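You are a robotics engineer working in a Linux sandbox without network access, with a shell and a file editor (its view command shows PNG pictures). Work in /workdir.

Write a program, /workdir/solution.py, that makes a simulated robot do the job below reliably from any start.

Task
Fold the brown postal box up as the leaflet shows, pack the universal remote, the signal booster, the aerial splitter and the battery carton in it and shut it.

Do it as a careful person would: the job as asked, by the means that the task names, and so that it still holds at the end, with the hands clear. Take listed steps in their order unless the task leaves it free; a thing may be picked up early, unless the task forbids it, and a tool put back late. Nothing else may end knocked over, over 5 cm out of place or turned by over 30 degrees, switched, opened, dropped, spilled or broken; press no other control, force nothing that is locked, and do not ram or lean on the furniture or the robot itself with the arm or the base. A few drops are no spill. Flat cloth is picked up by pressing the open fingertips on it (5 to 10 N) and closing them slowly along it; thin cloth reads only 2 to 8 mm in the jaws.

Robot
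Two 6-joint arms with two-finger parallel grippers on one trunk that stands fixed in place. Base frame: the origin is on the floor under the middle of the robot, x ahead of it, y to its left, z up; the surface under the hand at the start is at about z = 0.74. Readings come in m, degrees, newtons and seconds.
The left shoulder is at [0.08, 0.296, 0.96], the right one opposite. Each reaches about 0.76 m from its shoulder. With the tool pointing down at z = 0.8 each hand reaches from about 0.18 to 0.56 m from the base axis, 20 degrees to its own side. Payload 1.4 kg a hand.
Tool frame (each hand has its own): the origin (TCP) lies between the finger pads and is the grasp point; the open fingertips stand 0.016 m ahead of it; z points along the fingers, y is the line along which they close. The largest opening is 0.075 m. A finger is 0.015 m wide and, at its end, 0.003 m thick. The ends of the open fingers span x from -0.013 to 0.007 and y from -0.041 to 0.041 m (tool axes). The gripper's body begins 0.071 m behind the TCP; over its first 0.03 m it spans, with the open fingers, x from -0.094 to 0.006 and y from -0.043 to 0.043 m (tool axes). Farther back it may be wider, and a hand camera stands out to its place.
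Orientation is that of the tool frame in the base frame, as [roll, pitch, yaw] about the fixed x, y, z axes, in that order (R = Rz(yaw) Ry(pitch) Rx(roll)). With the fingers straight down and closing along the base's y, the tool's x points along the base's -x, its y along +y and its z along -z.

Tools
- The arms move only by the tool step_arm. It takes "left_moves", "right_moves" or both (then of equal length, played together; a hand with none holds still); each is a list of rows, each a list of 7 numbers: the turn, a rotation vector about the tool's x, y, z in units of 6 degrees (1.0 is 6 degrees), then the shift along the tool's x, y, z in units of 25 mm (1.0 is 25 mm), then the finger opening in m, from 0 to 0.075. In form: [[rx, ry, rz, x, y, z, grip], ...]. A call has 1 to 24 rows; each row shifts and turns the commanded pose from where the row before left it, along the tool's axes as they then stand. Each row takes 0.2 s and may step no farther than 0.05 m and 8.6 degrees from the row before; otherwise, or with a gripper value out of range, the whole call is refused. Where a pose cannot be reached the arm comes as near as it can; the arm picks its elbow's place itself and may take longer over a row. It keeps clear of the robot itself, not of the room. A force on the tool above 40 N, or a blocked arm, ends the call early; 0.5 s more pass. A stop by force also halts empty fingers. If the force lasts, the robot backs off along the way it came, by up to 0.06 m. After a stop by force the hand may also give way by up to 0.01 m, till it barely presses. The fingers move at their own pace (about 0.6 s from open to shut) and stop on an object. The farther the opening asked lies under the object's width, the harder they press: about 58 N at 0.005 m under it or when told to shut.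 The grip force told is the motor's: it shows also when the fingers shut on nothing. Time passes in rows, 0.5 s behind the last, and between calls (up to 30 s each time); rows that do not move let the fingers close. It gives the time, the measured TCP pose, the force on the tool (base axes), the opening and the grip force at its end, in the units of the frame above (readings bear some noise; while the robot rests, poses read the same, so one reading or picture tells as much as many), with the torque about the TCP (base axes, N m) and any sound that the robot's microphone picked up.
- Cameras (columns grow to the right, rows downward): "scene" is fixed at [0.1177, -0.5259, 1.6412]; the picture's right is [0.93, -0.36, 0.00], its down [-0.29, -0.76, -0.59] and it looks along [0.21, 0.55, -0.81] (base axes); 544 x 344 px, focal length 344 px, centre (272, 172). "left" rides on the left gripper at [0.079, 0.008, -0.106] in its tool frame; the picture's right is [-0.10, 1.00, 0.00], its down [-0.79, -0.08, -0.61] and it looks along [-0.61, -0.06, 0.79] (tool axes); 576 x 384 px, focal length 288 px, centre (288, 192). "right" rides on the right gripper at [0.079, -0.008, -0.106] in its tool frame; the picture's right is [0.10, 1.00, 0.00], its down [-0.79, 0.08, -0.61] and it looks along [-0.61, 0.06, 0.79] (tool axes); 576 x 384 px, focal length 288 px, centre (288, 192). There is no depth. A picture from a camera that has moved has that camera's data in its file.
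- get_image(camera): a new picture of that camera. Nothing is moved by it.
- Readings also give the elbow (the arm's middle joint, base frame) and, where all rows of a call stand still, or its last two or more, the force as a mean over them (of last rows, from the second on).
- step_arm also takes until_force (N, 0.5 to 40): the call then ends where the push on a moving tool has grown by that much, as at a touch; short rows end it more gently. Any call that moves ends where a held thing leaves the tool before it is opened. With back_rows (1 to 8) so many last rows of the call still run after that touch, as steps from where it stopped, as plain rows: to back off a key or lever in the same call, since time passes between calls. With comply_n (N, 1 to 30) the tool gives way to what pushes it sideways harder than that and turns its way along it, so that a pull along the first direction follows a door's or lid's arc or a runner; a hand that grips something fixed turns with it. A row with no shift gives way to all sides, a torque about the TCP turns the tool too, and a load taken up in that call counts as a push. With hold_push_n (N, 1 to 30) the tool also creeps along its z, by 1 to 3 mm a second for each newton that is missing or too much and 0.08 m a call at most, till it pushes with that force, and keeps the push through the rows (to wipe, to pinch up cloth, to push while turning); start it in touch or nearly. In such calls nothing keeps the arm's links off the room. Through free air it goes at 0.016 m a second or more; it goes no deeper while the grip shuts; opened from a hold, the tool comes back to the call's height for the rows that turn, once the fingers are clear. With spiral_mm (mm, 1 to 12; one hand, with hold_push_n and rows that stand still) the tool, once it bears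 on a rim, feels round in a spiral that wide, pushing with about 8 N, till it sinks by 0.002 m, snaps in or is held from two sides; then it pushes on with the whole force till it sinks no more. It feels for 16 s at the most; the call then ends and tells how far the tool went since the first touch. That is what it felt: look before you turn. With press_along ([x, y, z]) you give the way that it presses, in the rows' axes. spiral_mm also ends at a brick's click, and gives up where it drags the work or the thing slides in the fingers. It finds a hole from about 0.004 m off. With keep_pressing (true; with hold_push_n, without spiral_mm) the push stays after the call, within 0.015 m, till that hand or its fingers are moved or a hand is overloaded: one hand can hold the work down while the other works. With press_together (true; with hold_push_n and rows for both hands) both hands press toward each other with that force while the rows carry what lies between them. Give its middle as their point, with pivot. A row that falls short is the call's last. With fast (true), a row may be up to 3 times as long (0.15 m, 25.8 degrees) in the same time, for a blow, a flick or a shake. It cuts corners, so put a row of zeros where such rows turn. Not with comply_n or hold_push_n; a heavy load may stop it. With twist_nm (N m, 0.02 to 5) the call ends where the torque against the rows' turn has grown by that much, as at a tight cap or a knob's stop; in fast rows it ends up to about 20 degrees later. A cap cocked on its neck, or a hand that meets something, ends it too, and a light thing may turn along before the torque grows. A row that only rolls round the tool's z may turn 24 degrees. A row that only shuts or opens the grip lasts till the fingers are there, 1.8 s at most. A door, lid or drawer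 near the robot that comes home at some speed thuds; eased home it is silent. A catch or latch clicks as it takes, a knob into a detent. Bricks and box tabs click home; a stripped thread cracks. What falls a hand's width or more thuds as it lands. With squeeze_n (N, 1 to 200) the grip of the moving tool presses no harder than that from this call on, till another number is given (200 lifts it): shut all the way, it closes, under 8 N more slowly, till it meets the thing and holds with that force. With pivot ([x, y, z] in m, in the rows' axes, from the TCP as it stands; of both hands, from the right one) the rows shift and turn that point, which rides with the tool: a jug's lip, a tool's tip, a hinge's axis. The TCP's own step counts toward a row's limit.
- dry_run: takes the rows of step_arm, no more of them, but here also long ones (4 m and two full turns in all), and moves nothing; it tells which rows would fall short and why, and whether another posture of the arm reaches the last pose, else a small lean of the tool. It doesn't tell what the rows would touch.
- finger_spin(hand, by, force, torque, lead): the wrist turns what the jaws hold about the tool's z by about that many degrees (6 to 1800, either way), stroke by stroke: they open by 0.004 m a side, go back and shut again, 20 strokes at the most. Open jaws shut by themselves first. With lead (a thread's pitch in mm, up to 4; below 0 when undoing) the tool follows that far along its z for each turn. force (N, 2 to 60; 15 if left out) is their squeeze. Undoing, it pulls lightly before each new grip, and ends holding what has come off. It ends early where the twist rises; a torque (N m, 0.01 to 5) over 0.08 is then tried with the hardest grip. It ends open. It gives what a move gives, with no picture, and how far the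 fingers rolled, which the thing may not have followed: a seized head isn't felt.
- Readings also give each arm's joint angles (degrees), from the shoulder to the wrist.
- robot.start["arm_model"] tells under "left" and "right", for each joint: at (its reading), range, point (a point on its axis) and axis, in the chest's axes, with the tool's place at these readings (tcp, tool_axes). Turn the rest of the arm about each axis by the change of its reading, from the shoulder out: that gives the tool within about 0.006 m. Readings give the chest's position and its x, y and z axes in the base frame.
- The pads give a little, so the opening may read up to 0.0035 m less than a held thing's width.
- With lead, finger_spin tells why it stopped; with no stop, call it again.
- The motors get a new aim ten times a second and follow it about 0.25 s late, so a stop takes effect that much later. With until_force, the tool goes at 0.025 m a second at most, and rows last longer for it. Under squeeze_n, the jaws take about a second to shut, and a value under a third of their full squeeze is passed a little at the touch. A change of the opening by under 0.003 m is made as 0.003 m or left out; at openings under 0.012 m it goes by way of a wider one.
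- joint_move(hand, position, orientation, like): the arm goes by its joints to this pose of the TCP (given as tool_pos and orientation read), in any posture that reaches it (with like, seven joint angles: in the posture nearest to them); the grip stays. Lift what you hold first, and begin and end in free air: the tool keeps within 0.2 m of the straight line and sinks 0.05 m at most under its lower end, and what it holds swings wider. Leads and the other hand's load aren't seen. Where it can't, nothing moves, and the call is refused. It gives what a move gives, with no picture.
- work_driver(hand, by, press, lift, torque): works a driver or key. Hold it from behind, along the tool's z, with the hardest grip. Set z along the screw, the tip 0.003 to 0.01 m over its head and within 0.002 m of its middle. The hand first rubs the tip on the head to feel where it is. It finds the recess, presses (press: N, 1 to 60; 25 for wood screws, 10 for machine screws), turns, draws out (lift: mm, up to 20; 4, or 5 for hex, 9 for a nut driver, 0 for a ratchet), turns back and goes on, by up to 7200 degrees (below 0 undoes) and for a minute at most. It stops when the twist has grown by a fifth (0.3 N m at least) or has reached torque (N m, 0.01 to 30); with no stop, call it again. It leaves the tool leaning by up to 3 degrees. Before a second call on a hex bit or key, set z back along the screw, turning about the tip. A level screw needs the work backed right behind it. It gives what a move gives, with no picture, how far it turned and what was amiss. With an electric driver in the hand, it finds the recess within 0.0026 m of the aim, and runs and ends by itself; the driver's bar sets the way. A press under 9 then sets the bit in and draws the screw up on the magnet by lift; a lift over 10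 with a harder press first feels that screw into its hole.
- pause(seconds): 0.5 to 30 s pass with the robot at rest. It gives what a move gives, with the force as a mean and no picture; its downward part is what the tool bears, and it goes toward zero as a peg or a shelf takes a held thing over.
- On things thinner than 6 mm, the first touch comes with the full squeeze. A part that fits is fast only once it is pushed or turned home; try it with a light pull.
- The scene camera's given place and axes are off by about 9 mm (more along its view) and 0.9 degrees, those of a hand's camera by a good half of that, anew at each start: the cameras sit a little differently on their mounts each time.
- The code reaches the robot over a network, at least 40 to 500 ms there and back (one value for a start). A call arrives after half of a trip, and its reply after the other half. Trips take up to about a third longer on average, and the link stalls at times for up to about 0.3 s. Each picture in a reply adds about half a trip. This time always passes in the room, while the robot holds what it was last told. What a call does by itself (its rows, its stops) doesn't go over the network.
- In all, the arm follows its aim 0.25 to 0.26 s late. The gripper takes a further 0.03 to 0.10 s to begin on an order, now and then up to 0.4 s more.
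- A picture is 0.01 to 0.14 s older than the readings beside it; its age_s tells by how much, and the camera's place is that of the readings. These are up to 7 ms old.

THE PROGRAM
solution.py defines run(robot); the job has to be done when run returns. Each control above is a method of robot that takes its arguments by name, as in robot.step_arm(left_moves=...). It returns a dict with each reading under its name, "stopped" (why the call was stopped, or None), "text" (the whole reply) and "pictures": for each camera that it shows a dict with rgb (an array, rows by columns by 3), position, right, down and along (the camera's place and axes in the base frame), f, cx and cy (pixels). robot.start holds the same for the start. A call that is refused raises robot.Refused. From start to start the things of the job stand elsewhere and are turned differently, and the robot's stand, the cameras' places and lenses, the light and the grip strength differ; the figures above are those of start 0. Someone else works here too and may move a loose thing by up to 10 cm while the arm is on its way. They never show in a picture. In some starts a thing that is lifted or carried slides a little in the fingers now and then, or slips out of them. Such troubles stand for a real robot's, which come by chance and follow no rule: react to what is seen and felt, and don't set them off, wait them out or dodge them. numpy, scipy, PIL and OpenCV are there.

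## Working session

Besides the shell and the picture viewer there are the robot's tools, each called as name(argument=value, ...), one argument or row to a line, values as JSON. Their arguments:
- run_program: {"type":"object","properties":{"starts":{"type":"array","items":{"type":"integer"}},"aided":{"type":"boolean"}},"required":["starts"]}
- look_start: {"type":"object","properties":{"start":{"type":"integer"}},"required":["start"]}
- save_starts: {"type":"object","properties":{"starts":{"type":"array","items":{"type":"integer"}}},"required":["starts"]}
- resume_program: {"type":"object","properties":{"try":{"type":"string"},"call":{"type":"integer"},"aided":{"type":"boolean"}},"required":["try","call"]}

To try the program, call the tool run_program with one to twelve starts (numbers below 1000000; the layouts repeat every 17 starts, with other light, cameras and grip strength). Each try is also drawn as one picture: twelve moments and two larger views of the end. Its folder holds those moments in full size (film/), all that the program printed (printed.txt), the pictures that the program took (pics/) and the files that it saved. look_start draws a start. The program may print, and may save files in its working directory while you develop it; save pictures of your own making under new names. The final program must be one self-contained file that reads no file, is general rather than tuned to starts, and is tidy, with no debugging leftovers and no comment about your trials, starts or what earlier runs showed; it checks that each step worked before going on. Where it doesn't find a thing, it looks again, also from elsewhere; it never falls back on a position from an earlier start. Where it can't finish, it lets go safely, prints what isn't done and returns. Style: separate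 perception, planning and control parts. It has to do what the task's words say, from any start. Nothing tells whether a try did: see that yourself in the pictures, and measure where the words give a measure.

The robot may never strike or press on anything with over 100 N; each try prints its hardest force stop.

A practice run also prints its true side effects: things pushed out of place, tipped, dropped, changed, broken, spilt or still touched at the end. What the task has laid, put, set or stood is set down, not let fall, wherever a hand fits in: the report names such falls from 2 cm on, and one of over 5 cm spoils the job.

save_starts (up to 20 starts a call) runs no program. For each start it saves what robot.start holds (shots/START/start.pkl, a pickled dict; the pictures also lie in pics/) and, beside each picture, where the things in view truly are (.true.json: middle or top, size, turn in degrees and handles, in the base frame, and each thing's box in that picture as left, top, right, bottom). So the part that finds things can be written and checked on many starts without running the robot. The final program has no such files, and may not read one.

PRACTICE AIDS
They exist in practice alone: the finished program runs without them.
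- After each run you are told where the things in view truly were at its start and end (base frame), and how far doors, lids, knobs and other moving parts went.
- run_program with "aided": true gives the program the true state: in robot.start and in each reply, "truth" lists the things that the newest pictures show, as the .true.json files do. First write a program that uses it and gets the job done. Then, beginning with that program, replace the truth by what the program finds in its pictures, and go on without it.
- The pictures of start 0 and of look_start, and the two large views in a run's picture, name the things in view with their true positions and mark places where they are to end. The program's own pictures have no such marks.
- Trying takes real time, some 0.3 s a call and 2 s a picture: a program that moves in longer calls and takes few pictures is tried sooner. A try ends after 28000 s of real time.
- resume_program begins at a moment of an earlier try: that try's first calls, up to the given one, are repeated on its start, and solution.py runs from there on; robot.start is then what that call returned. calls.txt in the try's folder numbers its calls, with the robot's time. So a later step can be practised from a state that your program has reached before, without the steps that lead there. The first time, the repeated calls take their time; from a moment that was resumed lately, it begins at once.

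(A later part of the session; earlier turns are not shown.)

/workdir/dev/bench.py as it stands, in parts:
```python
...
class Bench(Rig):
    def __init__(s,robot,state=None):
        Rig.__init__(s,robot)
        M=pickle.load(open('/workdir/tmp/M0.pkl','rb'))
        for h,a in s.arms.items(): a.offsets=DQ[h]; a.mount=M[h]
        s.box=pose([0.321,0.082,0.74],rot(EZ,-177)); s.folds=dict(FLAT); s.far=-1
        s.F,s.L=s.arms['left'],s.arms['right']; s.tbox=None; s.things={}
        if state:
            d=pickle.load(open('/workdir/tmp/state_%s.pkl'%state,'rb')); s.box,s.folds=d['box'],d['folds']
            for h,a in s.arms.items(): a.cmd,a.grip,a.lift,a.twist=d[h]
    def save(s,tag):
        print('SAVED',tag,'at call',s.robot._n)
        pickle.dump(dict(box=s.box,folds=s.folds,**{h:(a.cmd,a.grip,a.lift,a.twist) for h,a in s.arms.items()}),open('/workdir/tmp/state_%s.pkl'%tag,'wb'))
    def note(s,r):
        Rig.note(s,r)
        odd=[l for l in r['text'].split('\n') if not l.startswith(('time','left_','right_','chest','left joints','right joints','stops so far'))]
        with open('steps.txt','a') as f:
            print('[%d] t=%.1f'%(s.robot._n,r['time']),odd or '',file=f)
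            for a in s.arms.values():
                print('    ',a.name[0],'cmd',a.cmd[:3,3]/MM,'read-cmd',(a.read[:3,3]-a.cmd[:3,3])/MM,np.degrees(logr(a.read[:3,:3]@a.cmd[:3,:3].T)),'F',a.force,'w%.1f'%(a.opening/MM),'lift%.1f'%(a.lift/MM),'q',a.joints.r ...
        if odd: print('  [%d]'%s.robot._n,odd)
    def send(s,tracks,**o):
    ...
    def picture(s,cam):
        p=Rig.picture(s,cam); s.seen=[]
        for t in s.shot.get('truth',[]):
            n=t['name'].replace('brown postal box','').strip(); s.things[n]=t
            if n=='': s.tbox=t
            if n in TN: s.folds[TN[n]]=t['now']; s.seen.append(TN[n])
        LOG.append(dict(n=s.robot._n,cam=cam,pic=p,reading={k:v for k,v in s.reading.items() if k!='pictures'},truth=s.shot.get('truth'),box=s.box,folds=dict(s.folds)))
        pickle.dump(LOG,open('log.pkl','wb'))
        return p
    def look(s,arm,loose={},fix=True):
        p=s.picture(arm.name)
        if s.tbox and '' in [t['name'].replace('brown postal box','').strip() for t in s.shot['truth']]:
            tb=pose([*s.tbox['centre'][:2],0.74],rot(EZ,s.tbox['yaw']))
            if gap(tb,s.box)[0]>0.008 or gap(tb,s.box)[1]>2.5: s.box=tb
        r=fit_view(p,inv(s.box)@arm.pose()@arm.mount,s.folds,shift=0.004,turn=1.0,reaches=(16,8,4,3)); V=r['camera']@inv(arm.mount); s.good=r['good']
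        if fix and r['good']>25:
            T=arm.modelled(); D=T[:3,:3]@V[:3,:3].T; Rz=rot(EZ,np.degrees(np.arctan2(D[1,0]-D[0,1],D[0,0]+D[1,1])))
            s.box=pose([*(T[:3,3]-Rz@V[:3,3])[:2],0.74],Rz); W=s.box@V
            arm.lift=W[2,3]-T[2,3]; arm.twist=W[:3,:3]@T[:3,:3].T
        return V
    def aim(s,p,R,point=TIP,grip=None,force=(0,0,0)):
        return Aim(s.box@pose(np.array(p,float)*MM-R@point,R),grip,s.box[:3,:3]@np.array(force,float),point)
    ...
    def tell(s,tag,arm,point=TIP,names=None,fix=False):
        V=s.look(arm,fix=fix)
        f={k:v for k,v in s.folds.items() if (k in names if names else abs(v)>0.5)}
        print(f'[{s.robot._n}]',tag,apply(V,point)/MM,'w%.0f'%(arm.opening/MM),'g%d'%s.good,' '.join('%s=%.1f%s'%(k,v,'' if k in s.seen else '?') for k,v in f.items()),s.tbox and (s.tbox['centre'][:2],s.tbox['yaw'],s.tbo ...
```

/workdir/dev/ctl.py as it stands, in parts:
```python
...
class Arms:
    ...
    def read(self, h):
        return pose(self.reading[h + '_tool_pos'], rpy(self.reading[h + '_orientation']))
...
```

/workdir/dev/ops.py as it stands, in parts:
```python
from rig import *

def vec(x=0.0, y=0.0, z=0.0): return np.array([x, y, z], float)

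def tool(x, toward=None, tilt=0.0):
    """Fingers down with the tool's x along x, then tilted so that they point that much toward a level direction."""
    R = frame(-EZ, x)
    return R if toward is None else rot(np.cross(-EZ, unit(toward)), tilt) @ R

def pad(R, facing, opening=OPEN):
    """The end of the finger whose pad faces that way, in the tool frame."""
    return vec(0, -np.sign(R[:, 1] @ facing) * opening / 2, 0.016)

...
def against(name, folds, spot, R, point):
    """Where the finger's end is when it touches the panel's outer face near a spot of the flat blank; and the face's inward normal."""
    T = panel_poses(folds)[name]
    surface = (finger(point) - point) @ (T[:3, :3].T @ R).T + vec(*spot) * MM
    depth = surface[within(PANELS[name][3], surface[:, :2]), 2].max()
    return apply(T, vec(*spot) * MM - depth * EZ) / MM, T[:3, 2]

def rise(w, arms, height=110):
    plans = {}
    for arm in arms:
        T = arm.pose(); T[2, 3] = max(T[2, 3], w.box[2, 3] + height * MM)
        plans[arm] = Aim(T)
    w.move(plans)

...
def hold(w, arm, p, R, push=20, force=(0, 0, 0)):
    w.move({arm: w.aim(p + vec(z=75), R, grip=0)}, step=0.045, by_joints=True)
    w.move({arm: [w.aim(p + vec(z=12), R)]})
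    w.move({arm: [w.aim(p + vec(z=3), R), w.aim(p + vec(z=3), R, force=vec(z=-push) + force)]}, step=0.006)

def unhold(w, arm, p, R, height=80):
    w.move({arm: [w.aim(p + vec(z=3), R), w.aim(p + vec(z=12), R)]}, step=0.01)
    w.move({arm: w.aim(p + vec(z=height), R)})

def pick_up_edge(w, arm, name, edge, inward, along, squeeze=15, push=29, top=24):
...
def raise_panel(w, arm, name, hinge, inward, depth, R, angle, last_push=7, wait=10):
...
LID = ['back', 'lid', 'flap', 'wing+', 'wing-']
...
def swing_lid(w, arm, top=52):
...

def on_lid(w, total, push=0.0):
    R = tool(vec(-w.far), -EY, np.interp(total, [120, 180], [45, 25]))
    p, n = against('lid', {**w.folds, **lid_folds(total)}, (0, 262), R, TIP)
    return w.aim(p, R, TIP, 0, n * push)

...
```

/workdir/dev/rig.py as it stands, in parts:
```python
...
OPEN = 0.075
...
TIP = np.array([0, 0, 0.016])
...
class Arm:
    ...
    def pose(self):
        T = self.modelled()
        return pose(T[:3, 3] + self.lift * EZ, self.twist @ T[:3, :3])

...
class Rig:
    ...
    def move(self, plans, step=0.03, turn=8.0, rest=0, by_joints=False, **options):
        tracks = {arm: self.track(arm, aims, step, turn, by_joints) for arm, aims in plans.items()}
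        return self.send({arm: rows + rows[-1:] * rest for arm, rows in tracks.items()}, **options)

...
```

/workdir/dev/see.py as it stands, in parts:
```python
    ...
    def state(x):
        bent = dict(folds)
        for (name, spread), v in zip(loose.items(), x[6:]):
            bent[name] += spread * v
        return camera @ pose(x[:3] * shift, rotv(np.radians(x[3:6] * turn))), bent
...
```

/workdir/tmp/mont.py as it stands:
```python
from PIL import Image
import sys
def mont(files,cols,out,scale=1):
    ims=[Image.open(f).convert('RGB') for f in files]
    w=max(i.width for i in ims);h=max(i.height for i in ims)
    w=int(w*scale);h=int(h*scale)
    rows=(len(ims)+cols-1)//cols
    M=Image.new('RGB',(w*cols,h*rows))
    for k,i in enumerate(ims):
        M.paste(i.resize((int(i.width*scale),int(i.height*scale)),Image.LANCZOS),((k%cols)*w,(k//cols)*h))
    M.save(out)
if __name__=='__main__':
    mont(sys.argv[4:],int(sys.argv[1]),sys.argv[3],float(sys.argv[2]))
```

resume_program(
  try="032_start0",
  call=282,
  aided=true,
)

```text
start 0: the program ran to its end; ended at 468 s after 9 calls; force stops 0; side effects: wj box lid is still touched; picture: runs/033_start0/film.png
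truly, at the start (base frame, m): brown postal box middle [0.321, 0.082, 0.741], turned -177.0 degrees; universal remote middle [0.435, 0.46, 0.749], turned -163.0 degrees; brown postal box inside top [0.321, 0.081, 0.743], turned -177.0 degrees; signal booster middle [0.614, -0.173, 0.751], turned -76.0 degrees; aerial splitter middle [0.363, -0.322, 0.748], turned 140.0 degrees; battery carton middle [0.243, 0.437, 0.748], turned -157.0 degrees; brown postal box inner wall middle [0.312, 0.244, 0.741], turned to -0.0 degrees (shut 90.0, open 0.0); brown postal box wall top middle [0.314, 0.216, 0.741], turned to -0.0 degrees (shut 90.0, open 0.0); brown postal box lid flap middle [0.337, -0.221, 0.741], turned to 0.0 degrees (shut 90.0, open 0.0); brown postal box front wall middle [0.315, 0.188, 0.741], turned to -0.0 degrees (shut 90.0, open 0.0); brown postal box left front ear middle [0.441, 0.196, 0.741], turned to -0.0 degrees (shut 90.0, open 0.0); brown postal box right front ear middle [0.189, 0.183, 0.741], turned to -0.0 degrees (shut 90.0, open 0.0); brown postal box left side middle [0.447, 0.089, 0.741], turned to 0.0 degrees (shut 90.0, open 0.0); brown postal box right side middle [0.195, 0.075, 0.741], turned to 0.0 degrees (shut 90.0, open 0.0); brown postal box right lid wing middle [0.217, -0.134, 0.741], turned to 0.0 degrees (shut 90.0, open 0.0); brown postal box lid middle [0.332, -0.125, 0.741], turned to 0.0 degrees (shut 90.0, open 0.0)
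truly, at the end (base frame, m): brown postal box middle [0.385, 0.056, 0.742], turned 180.0 degrees; universal remote middle [0.435, 0.46, 0.749], turned -163.0 degrees; brown postal box inside top [0.385, 0.055, 0.743], turned 180.0 degrees; signal booster middle [0.614, -0.173, 0.751], turned -76.0 degrees; aerial splitter middle [0.363, -0.322, 0.748], turned 140.0 degrees; battery carton middle [0.243, 0.437, 0.748], turned -157.0 degrees; brown postal box lid flap middle [0.385, 0.048, 0.902], turned to 100.6 degrees (shut 90.0, open 0.0); brown postal box lid middle [0.385, -0.007, 0.851], turned to 57.6 degrees (shut 90.0, open 0.0); brown postal box wall top middle [0.385, 0.135, 0.791], turned to 90.2 degrees (shut 90.0, open 0.0); brown postal box left lid wing middle [0.479, 0.01, 0.844], turned to 98.7 degrees (shut 90.0, open 0.0); brown postal box front wall middle [0.385, 0.138, 0.766], turned to 89.4 degrees (shut 90.0, open 0.0); brown postal box back wall middle [0.385, -0.036, 0.764], turned to 63.9 degrees (shut 90.0, open 0.0); brown postal box right back ear middle [0.31, -0.023, 0.766], turned to 87.8 degrees (shut 90.0, open 0.0); brown postal box left back ear middle [0.459, -0.023, 0.766], turned to 88.3 degrees (shut 90.0, open 0.0); brown postal box left side middle [0.487, 0.056, 0.766], turned to 89.5 degrees (shut 90.0, open 0.0); leaflet middle [0.673, 0.108, 0.873], turned -81.0 degrees
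truly, parts that move: brown postal box inner wall turns from 90 (shut) to 0 (open) degrees: -0 at the start, -0 to 88.9 on the way, 88.9 at the end; brown postal box wall top turns from 90 (shut) to 0 (open) degrees: -0 at the start, -0 to 90.3 on the way, 90.2 at the end; brown postal box lid flap turns from 90 (shut) to 0 (open) degrees: 0 at the start, 0 to 101.6 on the way, 100.6 at the end; brown postal box front wall turns from 90 (shut) to 0 (open) degrees: -0 at the start, -0 to 89.4 on the way, 89.4 at the end; brown postal box left front ear turns from 90 (shut) to 0 (open) degrees: -0 at the start, -0 to -0 on the way, -0 at the end; brown postal box right front ear turns from 90 (shut) to 0 (open) degrees: -0 at the start, -0 to -0 on the way, -0 at the end; brown postal box left side turns from 90 (shut) to 0 (open) degrees: 0 at the start, 0 to 89.5 on the way, 89.5 at the end; brown postal box right side turns from 90 (shut) to 0 (open) degrees: 0 at the start, 0 to 0 on the way, 0 at the end
[4] off [  2.2 -31.8  46.8] w0 g114 back=90.0 lid=92.8 flap=101.1 wing+=90.4 wing-=98.7? ([0.39, 0.086], 179.0, 0)
[7] off [  3.   44.8 143.7] w0 g125 back=64.5 lid=57.6 flap=100.6 wing+=90.4 wing-=98.7 ([0.385, 0.056], 180.0, 0)
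[10] off [  2.9  45.4 145.3] w0 g125 back=63.9 lid=57.6 flap=100.6 wing+=90.4 wing-=98.7 ([0.385, 0.056], 180.0, 0)
```

```bash
cd /workdir
python - <<'E'
s=open('dev/ops.py').read()
s=s[:s.index('def on_lid')]
s+='''def on_lid(w, back, lid, spot, push=0.0, lean=0.0):
    R = tool(vec(-w.far), -EY, np.interp(back + lid, [130, 180], [45, 25]))
    p, n = against('lid', {**w.folds, 'back': back, 'lid': lid}, (0, spot), R, TIP)
    return w.aim(p, R, TIP, 0, n * push - EY * lean)

def on_flap(w, folds, push=0.0, back=0.0):
    R = tool(vec(-w.far), EY, 62)
    p, n = against('flap', {**w.folds, **folds}, (0, 315), R, TIP)
    return w.aim(p - back * n, R, TIP, 0, n * push)

def sweep_lid(w, arm):
    R = tool(vec(-w.far), -EY, 45)
    w.move({arm: w.aim(vec(0, 305, 110), R, grip=0)}, by_joints=True, step=0.045)
    keys = [(13, 7, 262, 1), (22, 13, 262, 1), (32, 18, 262, 1), (43, 24, 260, 1), (56, 28, 255, 1), (70, 25, 215, 2), (84, 22, 178, 3)]
    w.move({arm: [w.aim(vec(0, 300, 8), R), w.aim(vec(0, 275, 6), R)] + [on_lid(w, *k) for k in keys]}, step=0.025, rest=1)
    w.tell('up', arm, TIP, LID)
    w.move({arm: [on_lid(w, 89, a, 175, 4) for a in (32, 42, 52, 60)]}, step=0.015, rest=1)
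    w.tell('over', arm, TIP, LID)
'''
open('dev/ops.py','w').write(s)
E
cat > solution.py <<'E'
import sys; sys.path.insert(0,'/workdir/dev')
from bench import *
from ops import *
def run(robot):
    w=Bench(robot,'h'); F,L=w.F,w.L
    RH=tool(vec(-w.far),EY,32); p=vec(15,150)
    w.move({F:w.aim(vec(15,60,130),RH,grip=0)},by_joints=True)
    pick_up_edge(w,L,'flap',vec(15,325),-EY,vec(1))
    R=tool(vec(1),-EY,8)
    w.move({L:w.aim(vec(15,335,25),R,pad(R,-EY))})
    hold(w,F,p,RH)
    raise_panel(w,L,'flap',vec(15,283.5),-EY,41.5,R,126,6,6)
    rise(w,[L]); unhold(w,F,p,RH)
    RH=tool(vec(-w.far),EY,42); p=vec(0,-79.5,49)
    w.move({F:w.aim(p+vec(z=50),RH,grip=0)},by_joints=True,rest=2); w.look(F)
    hold(w,F,p,RH,14)
    swing_lid(w,L)
    sweep_lid(w,L); w.picture('left'); w.save('j')
    w.move({F:[w.aim(p+vec(z=3),RH),w.aim(p+vec(0,-15,12),RH),w.aim(vec(0,-130,75),tool(vec(-w.far),EY,62))]},step=0.015)
    w.move({L:on_lid(w,89,69,175,4)},step=0.004,rest=3)
    w.tell('low',L,TIP,LID); w.tell('lowF',F,TIP,LID); w.save('k')
E
```

```text
(no output)
```

resume_program(
  try="031_start0",
  call=214,
  aided=true,
)

```text
start 0: the program ran to its end; ended at 419 s after 48 calls; force stops 0; side effects: wj box lid is still touched; picture: runs/034_start0/film.png
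truly, at the start (base frame, m): brown postal box middle [0.321, 0.082, 0.741], turned -177.0 degrees; universal remote middle [0.435, 0.46, 0.749], turned -163.0 degrees; brown postal box inside top [0.321, 0.081, 0.743], turned -177.0 degrees; signal booster middle [0.614, -0.173, 0.751], turned -76.0 degrees; aerial splitter middle [0.363, -0.322, 0.748], turned 140.0 degrees; battery carton middle [0.243, 0.437, 0.748], turned -157.0 degrees; brown postal box inner wall middle [0.312, 0.244, 0.741], turned to -0.0 degrees (shut 90.0, open 0.0); brown postal box wall top middle [0.314, 0.216, 0.741], turned to -0.0 degrees (shut 90.0, open 0.0); brown postal box lid flap middle [0.337, -0.221, 0.741], turned to 0.0 degrees (shut 90.0, open 0.0); brown postal box front wall middle [0.315, 0.188, 0.741], turned to -0.0 degrees (shut 90.0, open 0.0); brown postal box left front ear middle [0.441, 0.196, 0.741], turned to -0.0 degrees (shut 90.0, open 0.0); brown postal box right front ear middle [0.189, 0.183, 0.741], turned to -0.0 degrees (shut 90.0, open 0.0); brown postal box left side middle [0.447, 0.089, 0.741], turned to 0.0 degrees (shut 90.0, open 0.0); brown postal box right side middle [0.195, 0.075, 0.741], turned to 0.0 degrees (shut 90.0, open 0.0); brown postal box right lid wing middle [0.217, -0.134, 0.741], turned to 0.0 degrees (shut 90.0, open 0.0); brown postal box lid middle [0.332, -0.125, 0.741], turned to 0.0 degrees (shut 90.0, open 0.0)
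truly, at the end (base frame, m): brown postal box middle [0.382, 0.055, 0.741], turned -179.0 degrees; universal remote middle [0.435, 0.46, 0.749], turned -163.0 degrees; signal booster middle [0.614, -0.173, 0.751], turned -76.0 degrees; aerial splitter middle [0.363, -0.322, 0.748], turned 140.0 degrees; battery carton middle [0.243, 0.437, 0.748], turned -157.0 degrees; brown postal box lid middle [0.382, 0.042, 0.826], turned to 62.0 degrees (shut 90.0, open 0.0); brown postal box back wall middle [0.383, -0.026, 0.766], turned to 90.5 degrees (shut 90.0, open 0.0); brown postal box wall top middle [0.381, 0.133, 0.791], turned to 90.3 degrees (shut 90.0, open 0.0); brown postal box lid flap middle [0.381, 0.125, 0.849], turned to 65.6 degrees (shut 90.0, open 0.0); brown postal box front wall middle [0.381, 0.137, 0.766], turned to 89.4 degrees (shut 90.0, open 0.0); brown postal box right back ear middle [0.309, -0.024, 0.766], turned to 90.0 degrees (shut 90.0, open 0.0); brown postal box left back ear middle [0.457, -0.022, 0.766], turned to 90.1 degrees (shut 90.0, open 0.0); brown postal box left lid wing middle [0.476, 0.054, 0.811], turned to 98.7 degrees (shut 90.0, open 0.0); brown postal box left side middle [0.484, 0.056, 0.766], turned to 89.3 degrees (shut 90.0, open 0.0); leaflet middle [0.673, 0.108, 0.873], turned -81.0 degrees
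truly, parts that move: brown postal box inner wall turns from 90 (shut) to 0 (open) degrees: -0 at the start, -0 to 88.9 on the way, 88.9 at the end; brown postal box wall top turns from 90 (shut) to 0 (open) degrees: -0 at the start, -0 to 90.4 on the way, 90.3 at the end; brown postal box lid flap turns from 90 (shut) to 0 (open) degrees: 0 at the start, 0 to 120.9 on the way, 65.6 at the end; brown postal box front wall turns from 90 (shut) to 0 (open) degrees: -0 at the start, -0 to 89.7 on the way, 89.4 at the end; brown postal box left front ear turns from 90 (shut) to 0 (open) degrees: -0 at the start, -0 to 89.6 on the way, 89.6 at the end; brown postal box right front ear turns from 90 (shut) to 0 (open) degrees: -0 at the start, -0 to 89.6 on the way, 89.6 at the end; brown postal box left side turns from 90 (shut) to 0 (open) degrees: 0 at the start, 0 to 89.3 on the way, 89.3 at the end; brown postal box right side turns from 90 (shut) to 0 (open) degrees: 0 at the start, 0 to 89.5 on the way, 89.5 at the end
[10] rolled [ 16.4 255.    3.5] w62 g60 flap=47.1 ([0.379, 0.048], 180.0, 0)
[12] let go [ 17.6 261.4  28.8] w75 g93 flap=19.0 ([0.379, 0.048], 180.0, 0)
[21] pushed F4 [ 16.5 270.2  28.3] w75 g61 flap=120.9 ([0.379, 0.048], 180.0, 0)
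[23] free [ 18.7 301.1  27.5] w75 g76 front=89.4? rim=90.3 inner=88.8 flap=65.8 side+=89.5? front ear+=89.6? back ear+=85.3 wing+=94.7 side-=89.2 front ear-=89.6? back ear-=88.3 wing-=98.8 ([0.379, 0.048], 180.0, 0)
[36] swung [ 96.4 172.3 117.4] w2 g154 back=27.6 lid=24.3 flap=65.8 wing+=90.6 wing-=98.8? ([0.379, 0.048], 180.0, 0)
[39] free [ 95.7 216.8 120.2] w40 g164 back=27.6? lid=5.7 flap=65.7 wing+=90.5 wing-=98.8? ([0.378, 0.047], 180.0, 0)
[42] up [-0.8 78.3 97.2] w0 g85 back=84.3 lid=18.9 flap=65.6 wing+=90.5 wing-=98.8 ([0.379, 0.048], -180.0, 0)
[44] over [ 3.9 50.2 73.3] w0 g63 back=90.5 lid=57.1 flap=65.6 wing+=90.5 wing-=98.7 ([0.379, 0.048], -180.0, 0)
SAVED j at call 45
[48] low [ 4.  48.7 70.5] w0 g79 back=90.5 lid=62.0 flap=65.6 wing+=90.5 wing-=98.7 ([0.382, 0.055], -179.0, 0)
[49] lowF [  -1.1 -123.1   73.5] w0 g146 back=90.5 lid=62.0 flap=65.6 wing+=90.5 wing-=98.7 ([0.382, 0.055], -179.0, 0)
SAVED k at call 49
```

```bash
cd /workdir; ls runs/034_start0/pics | tail -8; tail -12 runs/034_start0/steps.txt; python tmp/mont.py 2 1 tmp/m.png $(ls runs/034_start0/pics/*.png | tail -4)
```

```text
303_right.json
303_right.png
304_left.json
304_left.png
308_right.json
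308_right.png
309_left.json
309_left.png
[41] t=412.2 
     l cmd [381.9 152.7 784.8] read-cmd [ -4.3 -15.8  18.9] [-6.8  2.7  1.3] F [ 0.   0.6 14.3] w0.0 lift4.4 q [  8.  36. 111.  26.  48.  12.]
     r cmd [379.7 -36.6 853.5] read-cmd [-3.  -2.9 -1.6] [-1.2  0.1  0.5] F [-0.3 -2.   2. ] w0.0 lift1.0 q [ 21.  31. 109.  20.  48.  33.]
[43] t=414.3 
     l cmd [381.9 152.7 784.8] read-cmd [ -4.3 -15.7  18.9] [-6.8  2.7  1.3] F [ 0.1  1.9 14.2] w0.0 lift4.4 q [  8.  36. 111.  26.  48.  12.]
     r cmd [380.2  -7.2 827.9] read-cmd [-5.5 -1.8  0.9] [0.4 0.6 1.1] F [-3.6 -3.5  3.9] w0.0 lift1.0 q [ 27.  36. 103.  21.  56.  36.]
[46] t=416.9 
     l cmd [379.2 189.5 825.8] read-cmd [ 3.4  3.  -5.6] [ 2.1 -0.3  0.4] F [-1.5 -1.3  1.3] w0.0 lift4.4 q [ -6.  43. 105.  41.  30.  -9.]
     r cmd [380.2  -7.2 827.9] read-cmd [-5.4 -1.5  0.9] [0.4 0.7 0.9] F [-2.6 -2.8  2.9] w0.0 lift1.0 q [ 27.  36. 103.  21.  56.  37.]
[47] t=418.5 
     l cmd [379.2 189.5 825.8] read-cmd [ 0.7  1.8 -2.2] [ 0.7 -0.2 -0.1] F [-3.1 -2.   1.4] w0.0 lift4.4 q [ -6.  44. 105.  43.  29. -10.]
     r cmd [380.2  -4.  821.6] read-cmd [-2.1  3.6  3.8] [ 1.6 -0.1  0.9] F [-3.2 -2.2  4.8] w0.0 lift1.0 q [ 29.  37. 101.  23.  59.  37.]
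```

View /workdir/tmp/m.png

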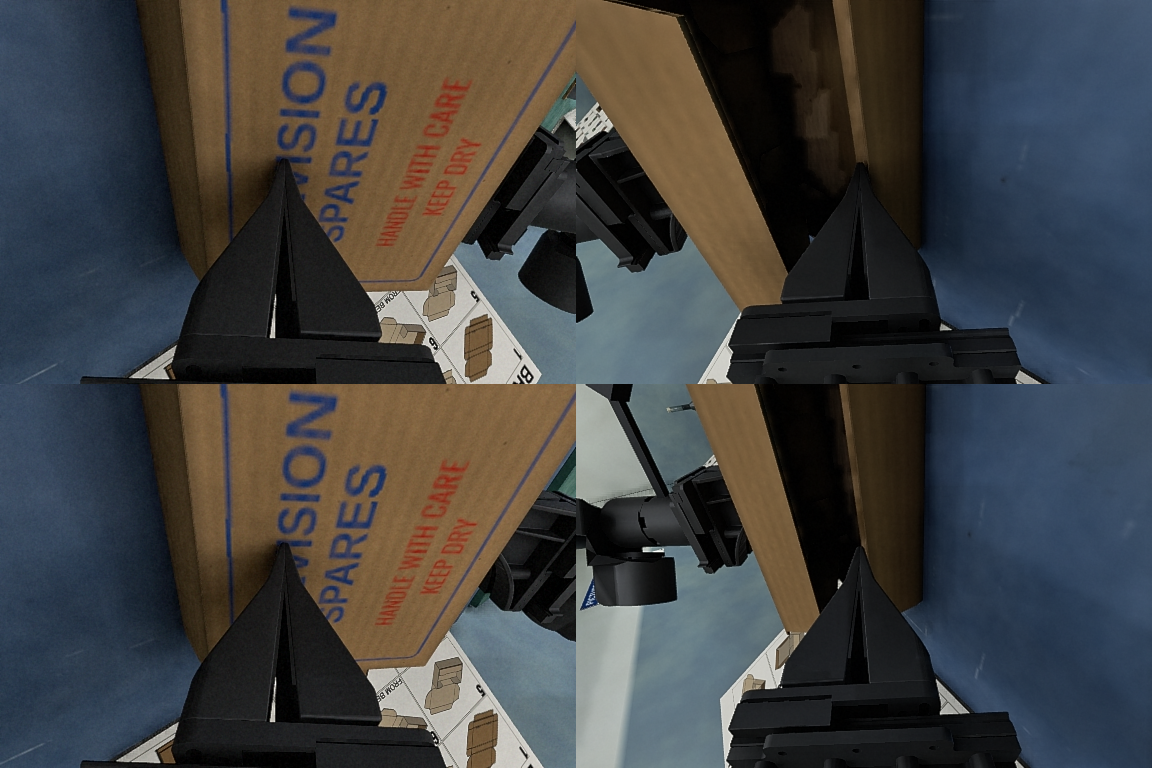

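```bash
cd /workdir; cat > solution.py <<'E'
import sys; sys.path.insert(0,'/workdir/dev')
from bench import *
from ops import *
def run(robot):
    w=Bench(robot,'k'); F,L=w.F,w.L
    w.look(F); w.look(L,fix=False)
    spot=170
    def both(tag):
        w.tell(tag+' L%s'%L.force,L,TIP,LID[:3]); w.tell(tag+' F%s'%F.force,F,TIP,LID[:3])
    w.move({L:on_lid(w,90,69,spot,7,-2)},step=0.003,rest=3); both('low')
    lid=w.folds['lid']
    fl=lambda a,push,l=lid,back=0: on_flap(w,{'back':90,'lid':l,'flap':a},push,back)
    w.move({F:[fl(66,0,back=8),fl(66,0)]},step=0.01)
    A=np.linspace(72,104,6)
    w.move({F:[fl(a,(a-66)*0.15) for a in A],L:[on_lid(w,90,69,spot,7+(a-66)*0.08,(a-66)*0.08-2) for a in A]},step=0.01,rest=3); both('in')
    A=np.linspace(69,77,4)
    w.move({F:[fl(104,5.5,l) for l in A],L:[on_lid(w,90,l,spot,11+(l-69)*0.3,1) for l in A]},step=0.01,rest=3); both('down')
    w.move({L:on_lid(w,90,82,spot,18,0)},step=0.003,rest=2); both('deep')
    w.move({F:[fl(104,0,77,5),fl(104,0,77,40)],L:on_lid(w,90,82,spot,18,-2)},step=0.01,rest=2); both('out')
    w.move({L:on_lid(w,90,90,spot,22,0)},step=0.003,rest=4); both('home')
    a=on_lid(w,90,90,spot); b=on_lid(w,90,90,spot); b.T[2,3]+=0.08
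    w.move({L:[a,b]},step=0.008,rest=3); both('off')
    robot.pause(seconds=30); both('off')
E
```

```text
(no output)
```

resume_program(
  try="034_start0",
  call=262,
  aided=true,
)

```text
start 0: the program ran to its end; ended at 473 s after 27 calls; force stops 0; side effects: wj box lid is still touched; picture: runs/035_start0/film.png
truly, at the start (base frame, m): brown postal box middle [0.321, 0.082, 0.741], turned -177.0 degrees; universal remote middle [0.435, 0.46, 0.749], turned -163.0 degrees; brown postal box inside top [0.321, 0.081, 0.743], turned -177.0 degrees; signal booster middle [0.614, -0.173, 0.751], turned -76.0 degrees; aerial splitter middle [0.363, -0.322, 0.748], turned 140.0 degrees; battery carton middle [0.243, 0.437, 0.748], turned -157.0 degrees; brown postal box inner wall middle [0.312, 0.244, 0.741], turned to -0.0 degrees (shut 90.0, open 0.0); brown postal box wall top middle [0.314, 0.216, 0.741], turned to -0.0 degrees (shut 90.0, open 0.0); brown postal box lid flap middle [0.337, -0.221, 0.741], turned to 0.0 degrees (shut 90.0, open 0.0); brown postal box front wall middle [0.315, 0.188, 0.741], turned to -0.0 degrees (shut 90.0, open 0.0); brown postal box left front ear middle [0.441, 0.196, 0.741], turned to -0.0 degrees (shut 90.0, open 0.0); brown postal box right front ear middle [0.189, 0.183, 0.741], turned to -0.0 degrees (shut 90.0, open 0.0); brown postal box left side middle [0.447, 0.089, 0.741], turned to 0.0 degrees (shut 90.0, open 0.0); brown postal box right side middle [0.195, 0.075, 0.741], turned to 0.0 degrees (shut 90.0, open 0.0); brown postal box right lid wing middle [0.217, -0.134, 0.741], turned to 0.0 degrees (shut 90.0, open 0.0); brown postal box lid middle [0.332, -0.125, 0.741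], turned to 0.0 degrees (shut 90.0, open 0.0)
truly, at the end (base frame, m): brown postal box middle [0.385, 0.088, 0.741], turned -179.0 degrees; universal remote middle [0.435, 0.46, 0.749], turned -163.0 degrees; signal booster middle [0.614, -0.173, 0.751], turned -76.0 degrees; aerial splitter middle [0.363, -0.322, 0.748], turned 140.0 degrees; battery carton middle [0.243, 0.437, 0.748], turned -157.0 degrees; brown postal box wall top middle [0.383, 0.167, 0.791], turned to 90.1 degrees (shut 90.0, open 0.0); brown postal box lid middle [0.387, 0.01, 0.853], turned to 55.5 degrees (shut 90.0, open 0.0); brown postal box front wall middle [0.383, 0.17, 0.766], turned to 89.4 degrees (shut 90.0, open 0.0); brown postal box lid flap middle [0.386, 0.058, 0.93], turned to 48.3 degrees (shut 90.0, open 0.0); brown postal box left lid wing middle [0.48, 0.03, 0.849], turned to 98.7 degrees (shut 90.0, open 0.0); brown postal box back wall middle [0.387, -0.007, 0.762], turned to 57.1 degrees (shut 90.0, open 0.0); brown postal box right back ear middle [0.312, 0.007, 0.766], turned to 87.2 degrees (shut 90.0, open 0.0); brown postal box left back ear middle [0.461, 0.011, 0.766], turned to 88.2 degrees (shut 90.0, open 0.0); brown postal box left side middle [0.487, 0.09, 0.766], turned to 89.3 degrees (shut 90.0, open 0.0); leaflet middle [0.673, 0.108, 0.873], turned -81.0 degrees
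truly, parts that move: brown postal box inner wall turns from 90 (shut) to 0 (open) degrees: -0 at the start, -0 to 89.1 on the way, 89.1 at the end; brown postal box wall top turns from 90 (shut) to 0 (open) degrees: -0 at the start, -0 to 90.3 on the way, 90.1 at the end; brown postal box lid flap turns from 90 (shut) to 0 (open) degrees: 0 at the start, 0 to 120.9 on the way, 48.3 at the end; brown postal box front wall turns from 90 (shut) to 0 (open) degrees: -0 at the start, -0 to 90.6 on the way, 89.4 at the end; brown postal box left front ear turns from 90 (shut) to 0 (open) degrees: -0 at the start, -0 to 89.6 on the way, 89.6 at the end; brown postal box right front ear turns from 90 (shut) to 0 (open) degrees: -0 at the start, -0 to -0 on the way, -0 at the end; brown postal box left side turns from 90 (shut) to 0 (open) degrees: 0 at the start, 0 to 89.3 on the way, 89.3 at the end; brown postal box right side turns from 90 (shut) to 0 (open) degrees: 0 at the start, 0 to 89.5 on the way, 89.5 at the end
[5] low L[-3.8 -1.3  4.6] [ 3.4 46.  64.2] w0 g107 back=90.5 lid=72.6 flap=65.6 ([0.382, 0.055], -179.0, 0)
[6] low F[-2.3 -1.   1.5] [  -1.5 -122.8   73.1] w0 g150 back=90.5 lid=72.7 flap=65.6 ([0.382, 0.055], -179.0, 0)
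[9] in L[-2.4 -7.5 10.9] [ 3.5 47.4 62.1] w0 g95 back=87.9 lid=77.9 flap=78.6 ([0.383, 0.051], -179.0, 0)
[10] in F[-2.  11.6  3.9] [  2.4 -77.5  65.7] w0 g107 back=87.9 lid=77.9 flap=78.6 ([0.383, 0.051], -179.0, 0)
[12] down L[ -1.5 -10.8  19.9] [ 3.8 47.8 61.9] w0 g92 back=87.2 lid=78.7 flap=77.8 ([0.383, 0.051], -179.0, 0)
[13] down F[-2.4 17.1 10.9] [  2.7 -77.3  65.7] w0 g96 back=87.2 lid=78.7 flap=77.8 ([0.383, 0.051], -179.0, 0)
[15] deep L[  0.3 -11.5  27.8] [ 4.6 47.8 61.8] w0 g90 back=87.2 lid=78.7 flap=77.7 ([0.383, 0.051], -179.0, 0)
[16] deep F[-1.3 16.  10.4] [  3.  -77.4  65.7] w0 g97 back=87.2 lid=78.7 flap=77.7 ([0.383, 0.051], -179.0, 0)
[18] out L[ 0.8 -2.7 17.7] [ 3.9 43.9 55.4] w0 g119 back=90.5 lid=85.9 flap=37.3 ([0.383, 0.051], -179.0, 0)
[19] out F[-3.  -1.9  1.6] [  -0.6 -111.    54. ] w0 g94 back=90.5 lid=85.9 flap=37.2 ([0.383, 0.051], -179.0, 0)
[21] home L[ 0.4 -5.5 26.9] [ 4.8 43.7 54.6] w0 g91 back=90.6 lid=86.7 flap=27.4 ([0.383, 0.051], -179.0, 0)
[22] home F[-2.7 -1.8  1.6] [  -0.9 -110.7   53.9] w0 g93 back=90.6 lid=86.8 flap=27.0 ([0.383, 0.051], -179.0, 0)
[24] off L[ 2.1  0.7 -1.7] [  4.8  76.6 126. ] w0 g105 back=57.2 lid=55.5 flap=48.3 ([0.385, 0.088], -179.0, 0)
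[25] off F[-2.1 -1.5  1.5] [  1.6 -74.5  54.7] w0 g117 back=57.2 lid=55.5 flap=48.3 ([0.385, 0.088], -179.0, 0)
[27] off L[ 2.1  0.7 -1.7] [  5.   76.1 127.9] w0 g105 back=57.1 lid=55.5 flap=48.3 ([0.385, 0.088], -179.0, 0)
[28] off F[-2.1 -1.5  1.5] [  1.6 -75.4  54.2] w0 g126 back=57.1 lid=55.5 flap=48.3 ([0.385, 0.088], -179.0, 0)
```

```bash
cd /workdir
python - <<'E'
s=open('dev/bench.py').read()
s=s.replace("""        if state:
            d=pickle.load(open('/workdir/tmp/state_%s.pkl'%state,'rb')); s.box,s.folds=d['box'],d['folds']
""","""        s.base=1; s.states={}
        if state:
            if isinstance(state,tuple):
                s.states=pickle.load(open(glob.glob('/workdir/runs/%03d_*/states.pkl'%state[0])[0],'rb')); d=s.states[state[1]]; s.base=state[1]
            else:
                d=pickle.load(open('/workdir/tmp/state_%s.pkl'%state,'rb')); s.base=base
            s.box,s.folds=d['box'],dict(d['folds'])
""").replace("def __init__(s,robot,state=None):","def __init__(s,robot,state=None,base=1):")
s=s.replace("""    def note(s,r):""","""    @property
    def n(s): return s.base+s.robot._n-1
    def keep(s):
        s.states[s.n]=dict(box=s.box,folds=dict(s.folds),**{h:(a.cmd,a.grip,a.lift,a.twist) for h,a in s.arms.items()})
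        pickle.dump(s.states,open('states.pkl','wb'))
    def note(s,r):""")
s=s.replace("        if odd: print('  [%d]'%s.robot._n,odd)","        if odd: print('  [%d]'%s.n,odd)\n        s.keep()")
s=s.replace("        return V\n","        s.keep()\n        return V\n").replace("%(s.robot._n,r['time'])","%(s.n,r['time'])").replace("f'[{s.robot._n}]'","f'[{s.n}]'").replace("n=s.robot._n,cam","n=s.n,cam")
s=s.replace("from rig import *","from rig import *\nimport glob")
open('dev/bench.py','w').write(s)
s=open('dev/ops.py').read()
s=s[:s.index('def on_lid')]
s+='''def on_lid(w, back, lid, spot, push=0.0, opening=0.0, lean=0.0):
    R = tool(vec(-w.far), -EY, np.interp(back + lid, [155, 180], [45, 30]))
    point = pad(R, -EZ, opening * MM)
    p, n = against('lid', {**w.folds, 'back': back, 'lid': lid}, (0, spot), R, point)
    return w.aim(p, R, point, opening * MM, n * push - EY * lean)

def on_flap(w, folds, push=0.0, back=0.0):
    R = tool(vec(-w.far), EY, 62)
    p, n = against('flap', {**w.folds, **folds}, (0, 313), R, TIP)
    return w.aim(p - back * n, R, TIP, 0, n * push)

def sweep_lid(w, arm):
    R = tool(vec(-w.far), -EY, 45)
    w.move({arm: w.aim(vec(0, 305, 110), R, grip=0)}, by_joints=True, step=0.045)
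    keys = [(13, 7, 262, 1), (22, 13, 262, 1), (32, 18, 262, 1), (43, 24, 260, 1), (56, 28, 255, 1), (68, 25, 220, 1.5, 30), (80, 22, 190, 2, 60), (86, 24, 180, 2.5, 69)]
    w.move({arm: [w.aim(vec(0, 300, 8), R), w.aim(vec(0, 275, 6), R)] + [on_lid(w, *k) for k in keys]}, step=0.025, rest=1)
    w.tell('up', arm, TIP, LID)
    w.move({arm: [on_lid(w, 89, a, 180, 3, 69) for a in (32, 42, 52, 60)]}, step=0.015, rest=1)
    w.tell('over', arm, TIP, LID)
'''
open('dev/ops.py','w').write(s)
E
cat > solution.py <<'E'
import sys; sys.path.insert(0,'/workdir/dev')
from bench import *
from ops import *
def run(robot):
    w=Bench(robot,'h',214); F,L=w.F,w.L
    RH=tool(vec(-w.far),EY,32); p=vec(15,150)
    w.move({F:w.aim(vec(15,60,130),RH,grip=0)},by_joints=True)
    pick_up_edge(w,L,'flap',vec(15,325),-EY,vec(1))
    R=tool(vec(1),-EY,8)
    w.move({L:w.aim(vec(15,335,25),R,pad(R,-EY))})
    hold(w,F,p,RH)
    raise_panel(w,L,'flap',vec(15,283.5),-EY,41.5,R,128,6,6)
    rise(w,[L]); unhold(w,F,p,RH)
    RH=tool(vec(-w.far),EY,42); p=vec(0,-79.5,49)
    w.move({F:w.aim(p+vec(z=50),RH,grip=0)},by_joints=True,rest=2); w.look(F)
    hold(w,F,p,RH,14)
    swing_lid(w,L)
    sweep_lid(w,L)
    def both(tag):
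        w.tell(tag+' L%s'%L.force,L,pad(L.pose()[:3,:3],-EZ,L.opening),LID[:3]); w.tell(tag+' F%s'%F.force,F,TIP,LID[:3])
    w.move({F:[w.aim(p+vec(z=3),RH),w.aim(p+vec(0,-15,12),RH),w.aim(vec(0,-130,75),tool(vec(-w.far),EY,62))]},step=0.015,rest=2)
    both('left'); w.look(F)
    cmd=60
    for k in range(3):
        if w.folds['lid']>63.5: break
        cmd+=66-w.folds['lid']
        w.move({L:on_lid(w,89,cmd,180,3,69)},step=0.003,rest=3); both('low %.0f'%cmd)
    lid=w.folds['lid']
    fl=lambda a,push,l=lid,back=0: on_flap(w,{'back':89,'lid':l,'flap':a},push,back)
    w.move({F:[fl(66,0,back=8),fl(66,0)]},step=0.01)
    A=np.linspace(72,108,6)
    w.move({F:[fl(a,(a-66)*0.12) for a in A]},step=0.01,rest=3); both('in')
    A=np.linspace(lid,77,5)
    w.move({F:[fl(106,5,l) for l in A],L:[on_lid(w,89,cmd+l-lid,180,3,69) for l in A]},step=0.01,rest=3); both('down')
    w.move({L:on_lid(w,89,82,180,10,69)},step=0.003,rest=2); both('deep')
    w.move({F:[fl(100,0,77,5),fl(100,0,77,40)]},step=0.01,rest=2); both('out')
    w.move({L:on_lid(w,89,91,180,14,72)},step=0.003,rest=4); both('home')
    a=on_lid(w,89,91,180,0,75); b=on_lid(w,89,91,180,0,75); b.T[:3,3]+=[0,-0.02,0.08]
    w.move({L:[a,b]},step=0.008,rest=3); both('off')
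    robot.pause(seconds=30); both('off')
E
```

```text
(no output)
```

resume_program(
  try="031_start0",
  call=214,
  aided=true,
)

```text
start 0: the program ran to its end; ended at 475 s after 75 calls; force stops 0; side effects: wj box lid is still touched; picture: runs/036_start0/film.png
truly, at the start (base frame, m): brown postal box middle [0.321, 0.082, 0.741], turned -177.0 degrees; universal remote middle [0.435, 0.46, 0.749], turned -163.0 degrees; brown postal box inside top [0.321, 0.081, 0.743], turned -177.0 degrees; signal booster middle [0.614, -0.173, 0.751], turned -76.0 degrees; aerial splitter middle [0.363, -0.322, 0.748], turned 140.0 degrees; battery carton middle [0.243, 0.437, 0.748], turned -157.0 degrees; brown postal box inner wall middle [0.312, 0.244, 0.741], turned to -0.0 degrees (shut 90.0, open 0.0); brown postal box wall top middle [0.314, 0.216, 0.741], turned to -0.0 degrees (shut 90.0, open 0.0); brown postal box lid flap middle [0.337, -0.221, 0.741], turned to 0.0 degrees (shut 90.0, open 0.0); brown postal box front wall middle [0.315, 0.188, 0.741], turned to -0.0 degrees (shut 90.0, open 0.0); brown postal box left front ear middle [0.441, 0.196, 0.741], turned to -0.0 degrees (shut 90.0, open 0.0); brown postal box right front ear middle [0.189, 0.183, 0.741], turned to -0.0 degrees (shut 90.0, open 0.0); brown postal box left side middle [0.447, 0.089, 0.741], turned to 0.0 degrees (shut 90.0, open 0.0); brown postal box right side middle [0.195, 0.075, 0.741], turned to 0.0 degrees (shut 90.0, open 0.0); brown postal box right lid wing middle [0.217, -0.134, 0.741], turned to 0.0 degrees (shut 90.0, open 0.0); brown postal box lid middle [0.332, -0.125, 0.741], turned to 0.0 degrees (shut 90.0, open 0.0)
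truly, at the end (base frame, m): brown postal box middle [0.384, 0.076, 0.742], turned 180.0 degrees; universal remote middle [0.435, 0.46, 0.749], turned -163.0 degrees; signal booster middle [0.614, -0.173, 0.751], turned -76.0 degrees; aerial splitter middle [0.363, -0.322, 0.748], turned 140.0 degrees; battery carton middle [0.243, 0.437, 0.748], turned -157.0 degrees; brown postal box wall top middle [0.384, 0.154, 0.791], turned to 90.2 degrees (shut 90.0, open 0.0); brown postal box lid middle [0.384, -0.004, 0.854], turned to 55.3 degrees (shut 90.0, open 0.0); brown postal box front wall middle [0.384, 0.158, 0.766], turned to 89.4 degrees (shut 90.0, open 0.0); brown postal box back wall middle [0.384, -0.019, 0.762], turned to 57.0 degrees (shut 90.0, open 0.0); brown postal box lid flap middle [0.384, 0.045, 0.929], turned to 54.5 degrees (shut 90.0, open 0.0); brown postal box left lid wing middle [0.478, 0.015, 0.849], turned to 98.2 degrees (shut 90.0, open 0.0); brown postal box right back ear middle [0.31, -0.004, 0.766], turned to 87.2 degrees (shut 90.0, open 0.0); brown postal box left back ear middle [0.458, -0.004, 0.766], turned to 88.2 degrees (shut 90.0, open 0.0); brown postal box left side middle [0.486, 0.075, 0.766], turned to 89.3 degrees (shut 90.0, open 0.0); leaflet middle [0.673, 0.108, 0.873], turned -81.0 degrees
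truly, parts that move: brown postal box inner wall turns from 90 (shut) to 0 (open) degrees: -0 at the start, -0 to 89 on the way, 89 at the end; brown postal box wall top turns from 90 (shut) to 0 (open) degrees: -0 at the start, -0 to 90.3 on the way, 90.2 at the end; brown postal box lid flap turns from 90 (shut) to 0 (open) degrees: 0 at the start, 0 to 125.8 on the way, 54.5 at the end; brown postal box front wall turns from 90 (shut) to 0 (open) degrees: -0 at the start, -0 to 89.8 on the way, 89.4 at the end; brown postal box left front ear turns from 90 (shut) to 0 (open) degrees: -0 at the start, -0 to 89.6 on the way, 89.6 at the end; brown postal box right front ear turns from 90 (shut) to 0 (open) degrees: -0 at the start, -0 to 89.6 on the way, 89.6 at the end; brown postal box left side turns from 90 (shut) to 0 (open) degrees: 0 at the start, 0 to 89.3 on the way, 89.3 at the end; brown postal box right side turns from 90 (shut) to 0 (open) degrees: 0 at the start, 0 to 89.5 on the way, 89.5 at the end
9.0, 0)
[255] up [ 1.2 96.  74.1] w69 g106 back=89.5 lid=17.3 flap=68.5? wing+=90.4 wing-=98.8 ([0.379, 0.048], -180.0, 0)
[257] over [ 4.7 68.8 52.3] w69 g67 back=90.5 lid=57.0 flap=68.5 wing+=90.4 wing-=98.7 ([0.379, 0.048], -180.0, 0)
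[259] left L[-2.6 -1.9  2.6] [ 4.5 44.9 76.6] w69 g81 back=90.5 lid=56.5 flap=68.5 ([0.38, 0.05], -180.0, 0)
[260] left F[-2.5 -1.5  1. ] [  -0.  -128.1   73.6] w0 g131 back=90.5 lid=56.5 flap=68.5 ([0.38, 0.05], -180.0, 0)
[263] low 70 L[-3.7 -2.1  4.4] [ 4.4 42.8 72.1] w69 g77 back=90.5 lid=63.2 flap=68.5 ([0.383, 0.056], -179.0, 0)
[264] low 70 F[-2.5 -1.2  1.6] [   1.  -122.6   73.3] w0 g141 back=90.5 lid=63.3 flap=68.5 ([0.383, 0.056], -179.0, 0)
[266] low 72 L[-2.6 -1.3  3.5] [ 3.8 42.2 70.4] w69 g70 back=90.5 lid=65.5 flap=68.5 ([0.384, 0.057], -179.0, 0)
[267] low 72 F[-2.3 -1.3  1.4] [   1.8 -121.5   73.3] w0 g137 back=90.5 lid=65.5 flap=68.5 ([0.384, 0.057], -179.0, 0)
[270] in L[-0.2 -5.   4.3] [ 2.9 39.5 65.1] w69 g84 back=86.0 lid=78.7 flap=81.7 ([0.386, 0.049], -180.0, 0)
[271] in F[0.  7.5 1.7] [  4.3 -66.6  83.8] w0 g179 back=86.0 lid=78.7 flap=81.7 ([0.386, 0.049], -180.0, 0)
[273] down L[ -0.5 -12.5  13.2] [ 3.5 38.  64.9] w69 g79 back=85.9 lid=79.1 flap=81.1 ([0.386, 0.049], -180.0, 0)
[274] down F[-1.3 15.  13.6] [  4.2 -65.7  83.1] w0 g77 back=85.9 lid=79.1 flap=81.1 ([0.386, 0.049], -180.0, 0)
[276] deep L[  1.9 -12.   19.8] [ 2.3 37.9 65.1] w69 g83 back=85.9 lid=79.1 flap=80.9 ([0.386, 0.049], -180.0, 0)
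[277] deep F[-1.2 15.  12.9] [  4.  -66.2  82.6] w0 g154 back=85.9 lid=79.1 flap=80.9 ([0.386, 0.049], -180.0, 0)
[279] out L[0.7 0.4 7.7] [ 3.3 33.4 58.1] w70 g98 back=89.4 lid=84.4 flap=52.9 ([0.385, 0.049], -180.0, 0)
[280] out F[-3.  -1.6  2. ] [   2.2 -109.6   62.5] w0 g99 back=89.4 lid=84.5 flap=52.8 ([0.385, 0.049], -180.0, 0)
[282] home L[-0.6 -3.9 15.9] [ 3.5 32.4 55.7] w73 g120 back=90.5 lid=86.1 flap=35.3 ([0.385, 0.049], -180.0, 0)
[283] home F[-2.8 -1.6  1.3] [   1.3 -108.6   61.8] w0 g100 back=90.5 lid=86.1 flap=35.1 ([0.385, 0.049], -180.0, 0)
[285] off L[ 0.4  0.6 -1.9] [  6.6  77.7 125.7] w72 g108 back=57.4 lid=55.3 flap=54.5 ([0.384, 0.076], 180.0, 0)
[286] off F[-1.9 -1.4  1.4] [  2.9 -83.4  62.8] w0 g153 back=57.4 lid=55.3 flap=54.5 ([0.384, 0.076], 180.0, 0)
[288] off L[ 0.4  0.6 -1.9] [  5.1  77.7 127.9] w72 g108 back=57.0 lid=55.3 flap=54.5 ([0.384, 0.076], 180.0, 0)
[289] off F[-1.9 -1.4  1.4] [  2.7 -83.9  62.1] w0 g150 back=57.0 lid=55.3 flap=54.5 ([0.384, 0.076], 180.0, 0)
```

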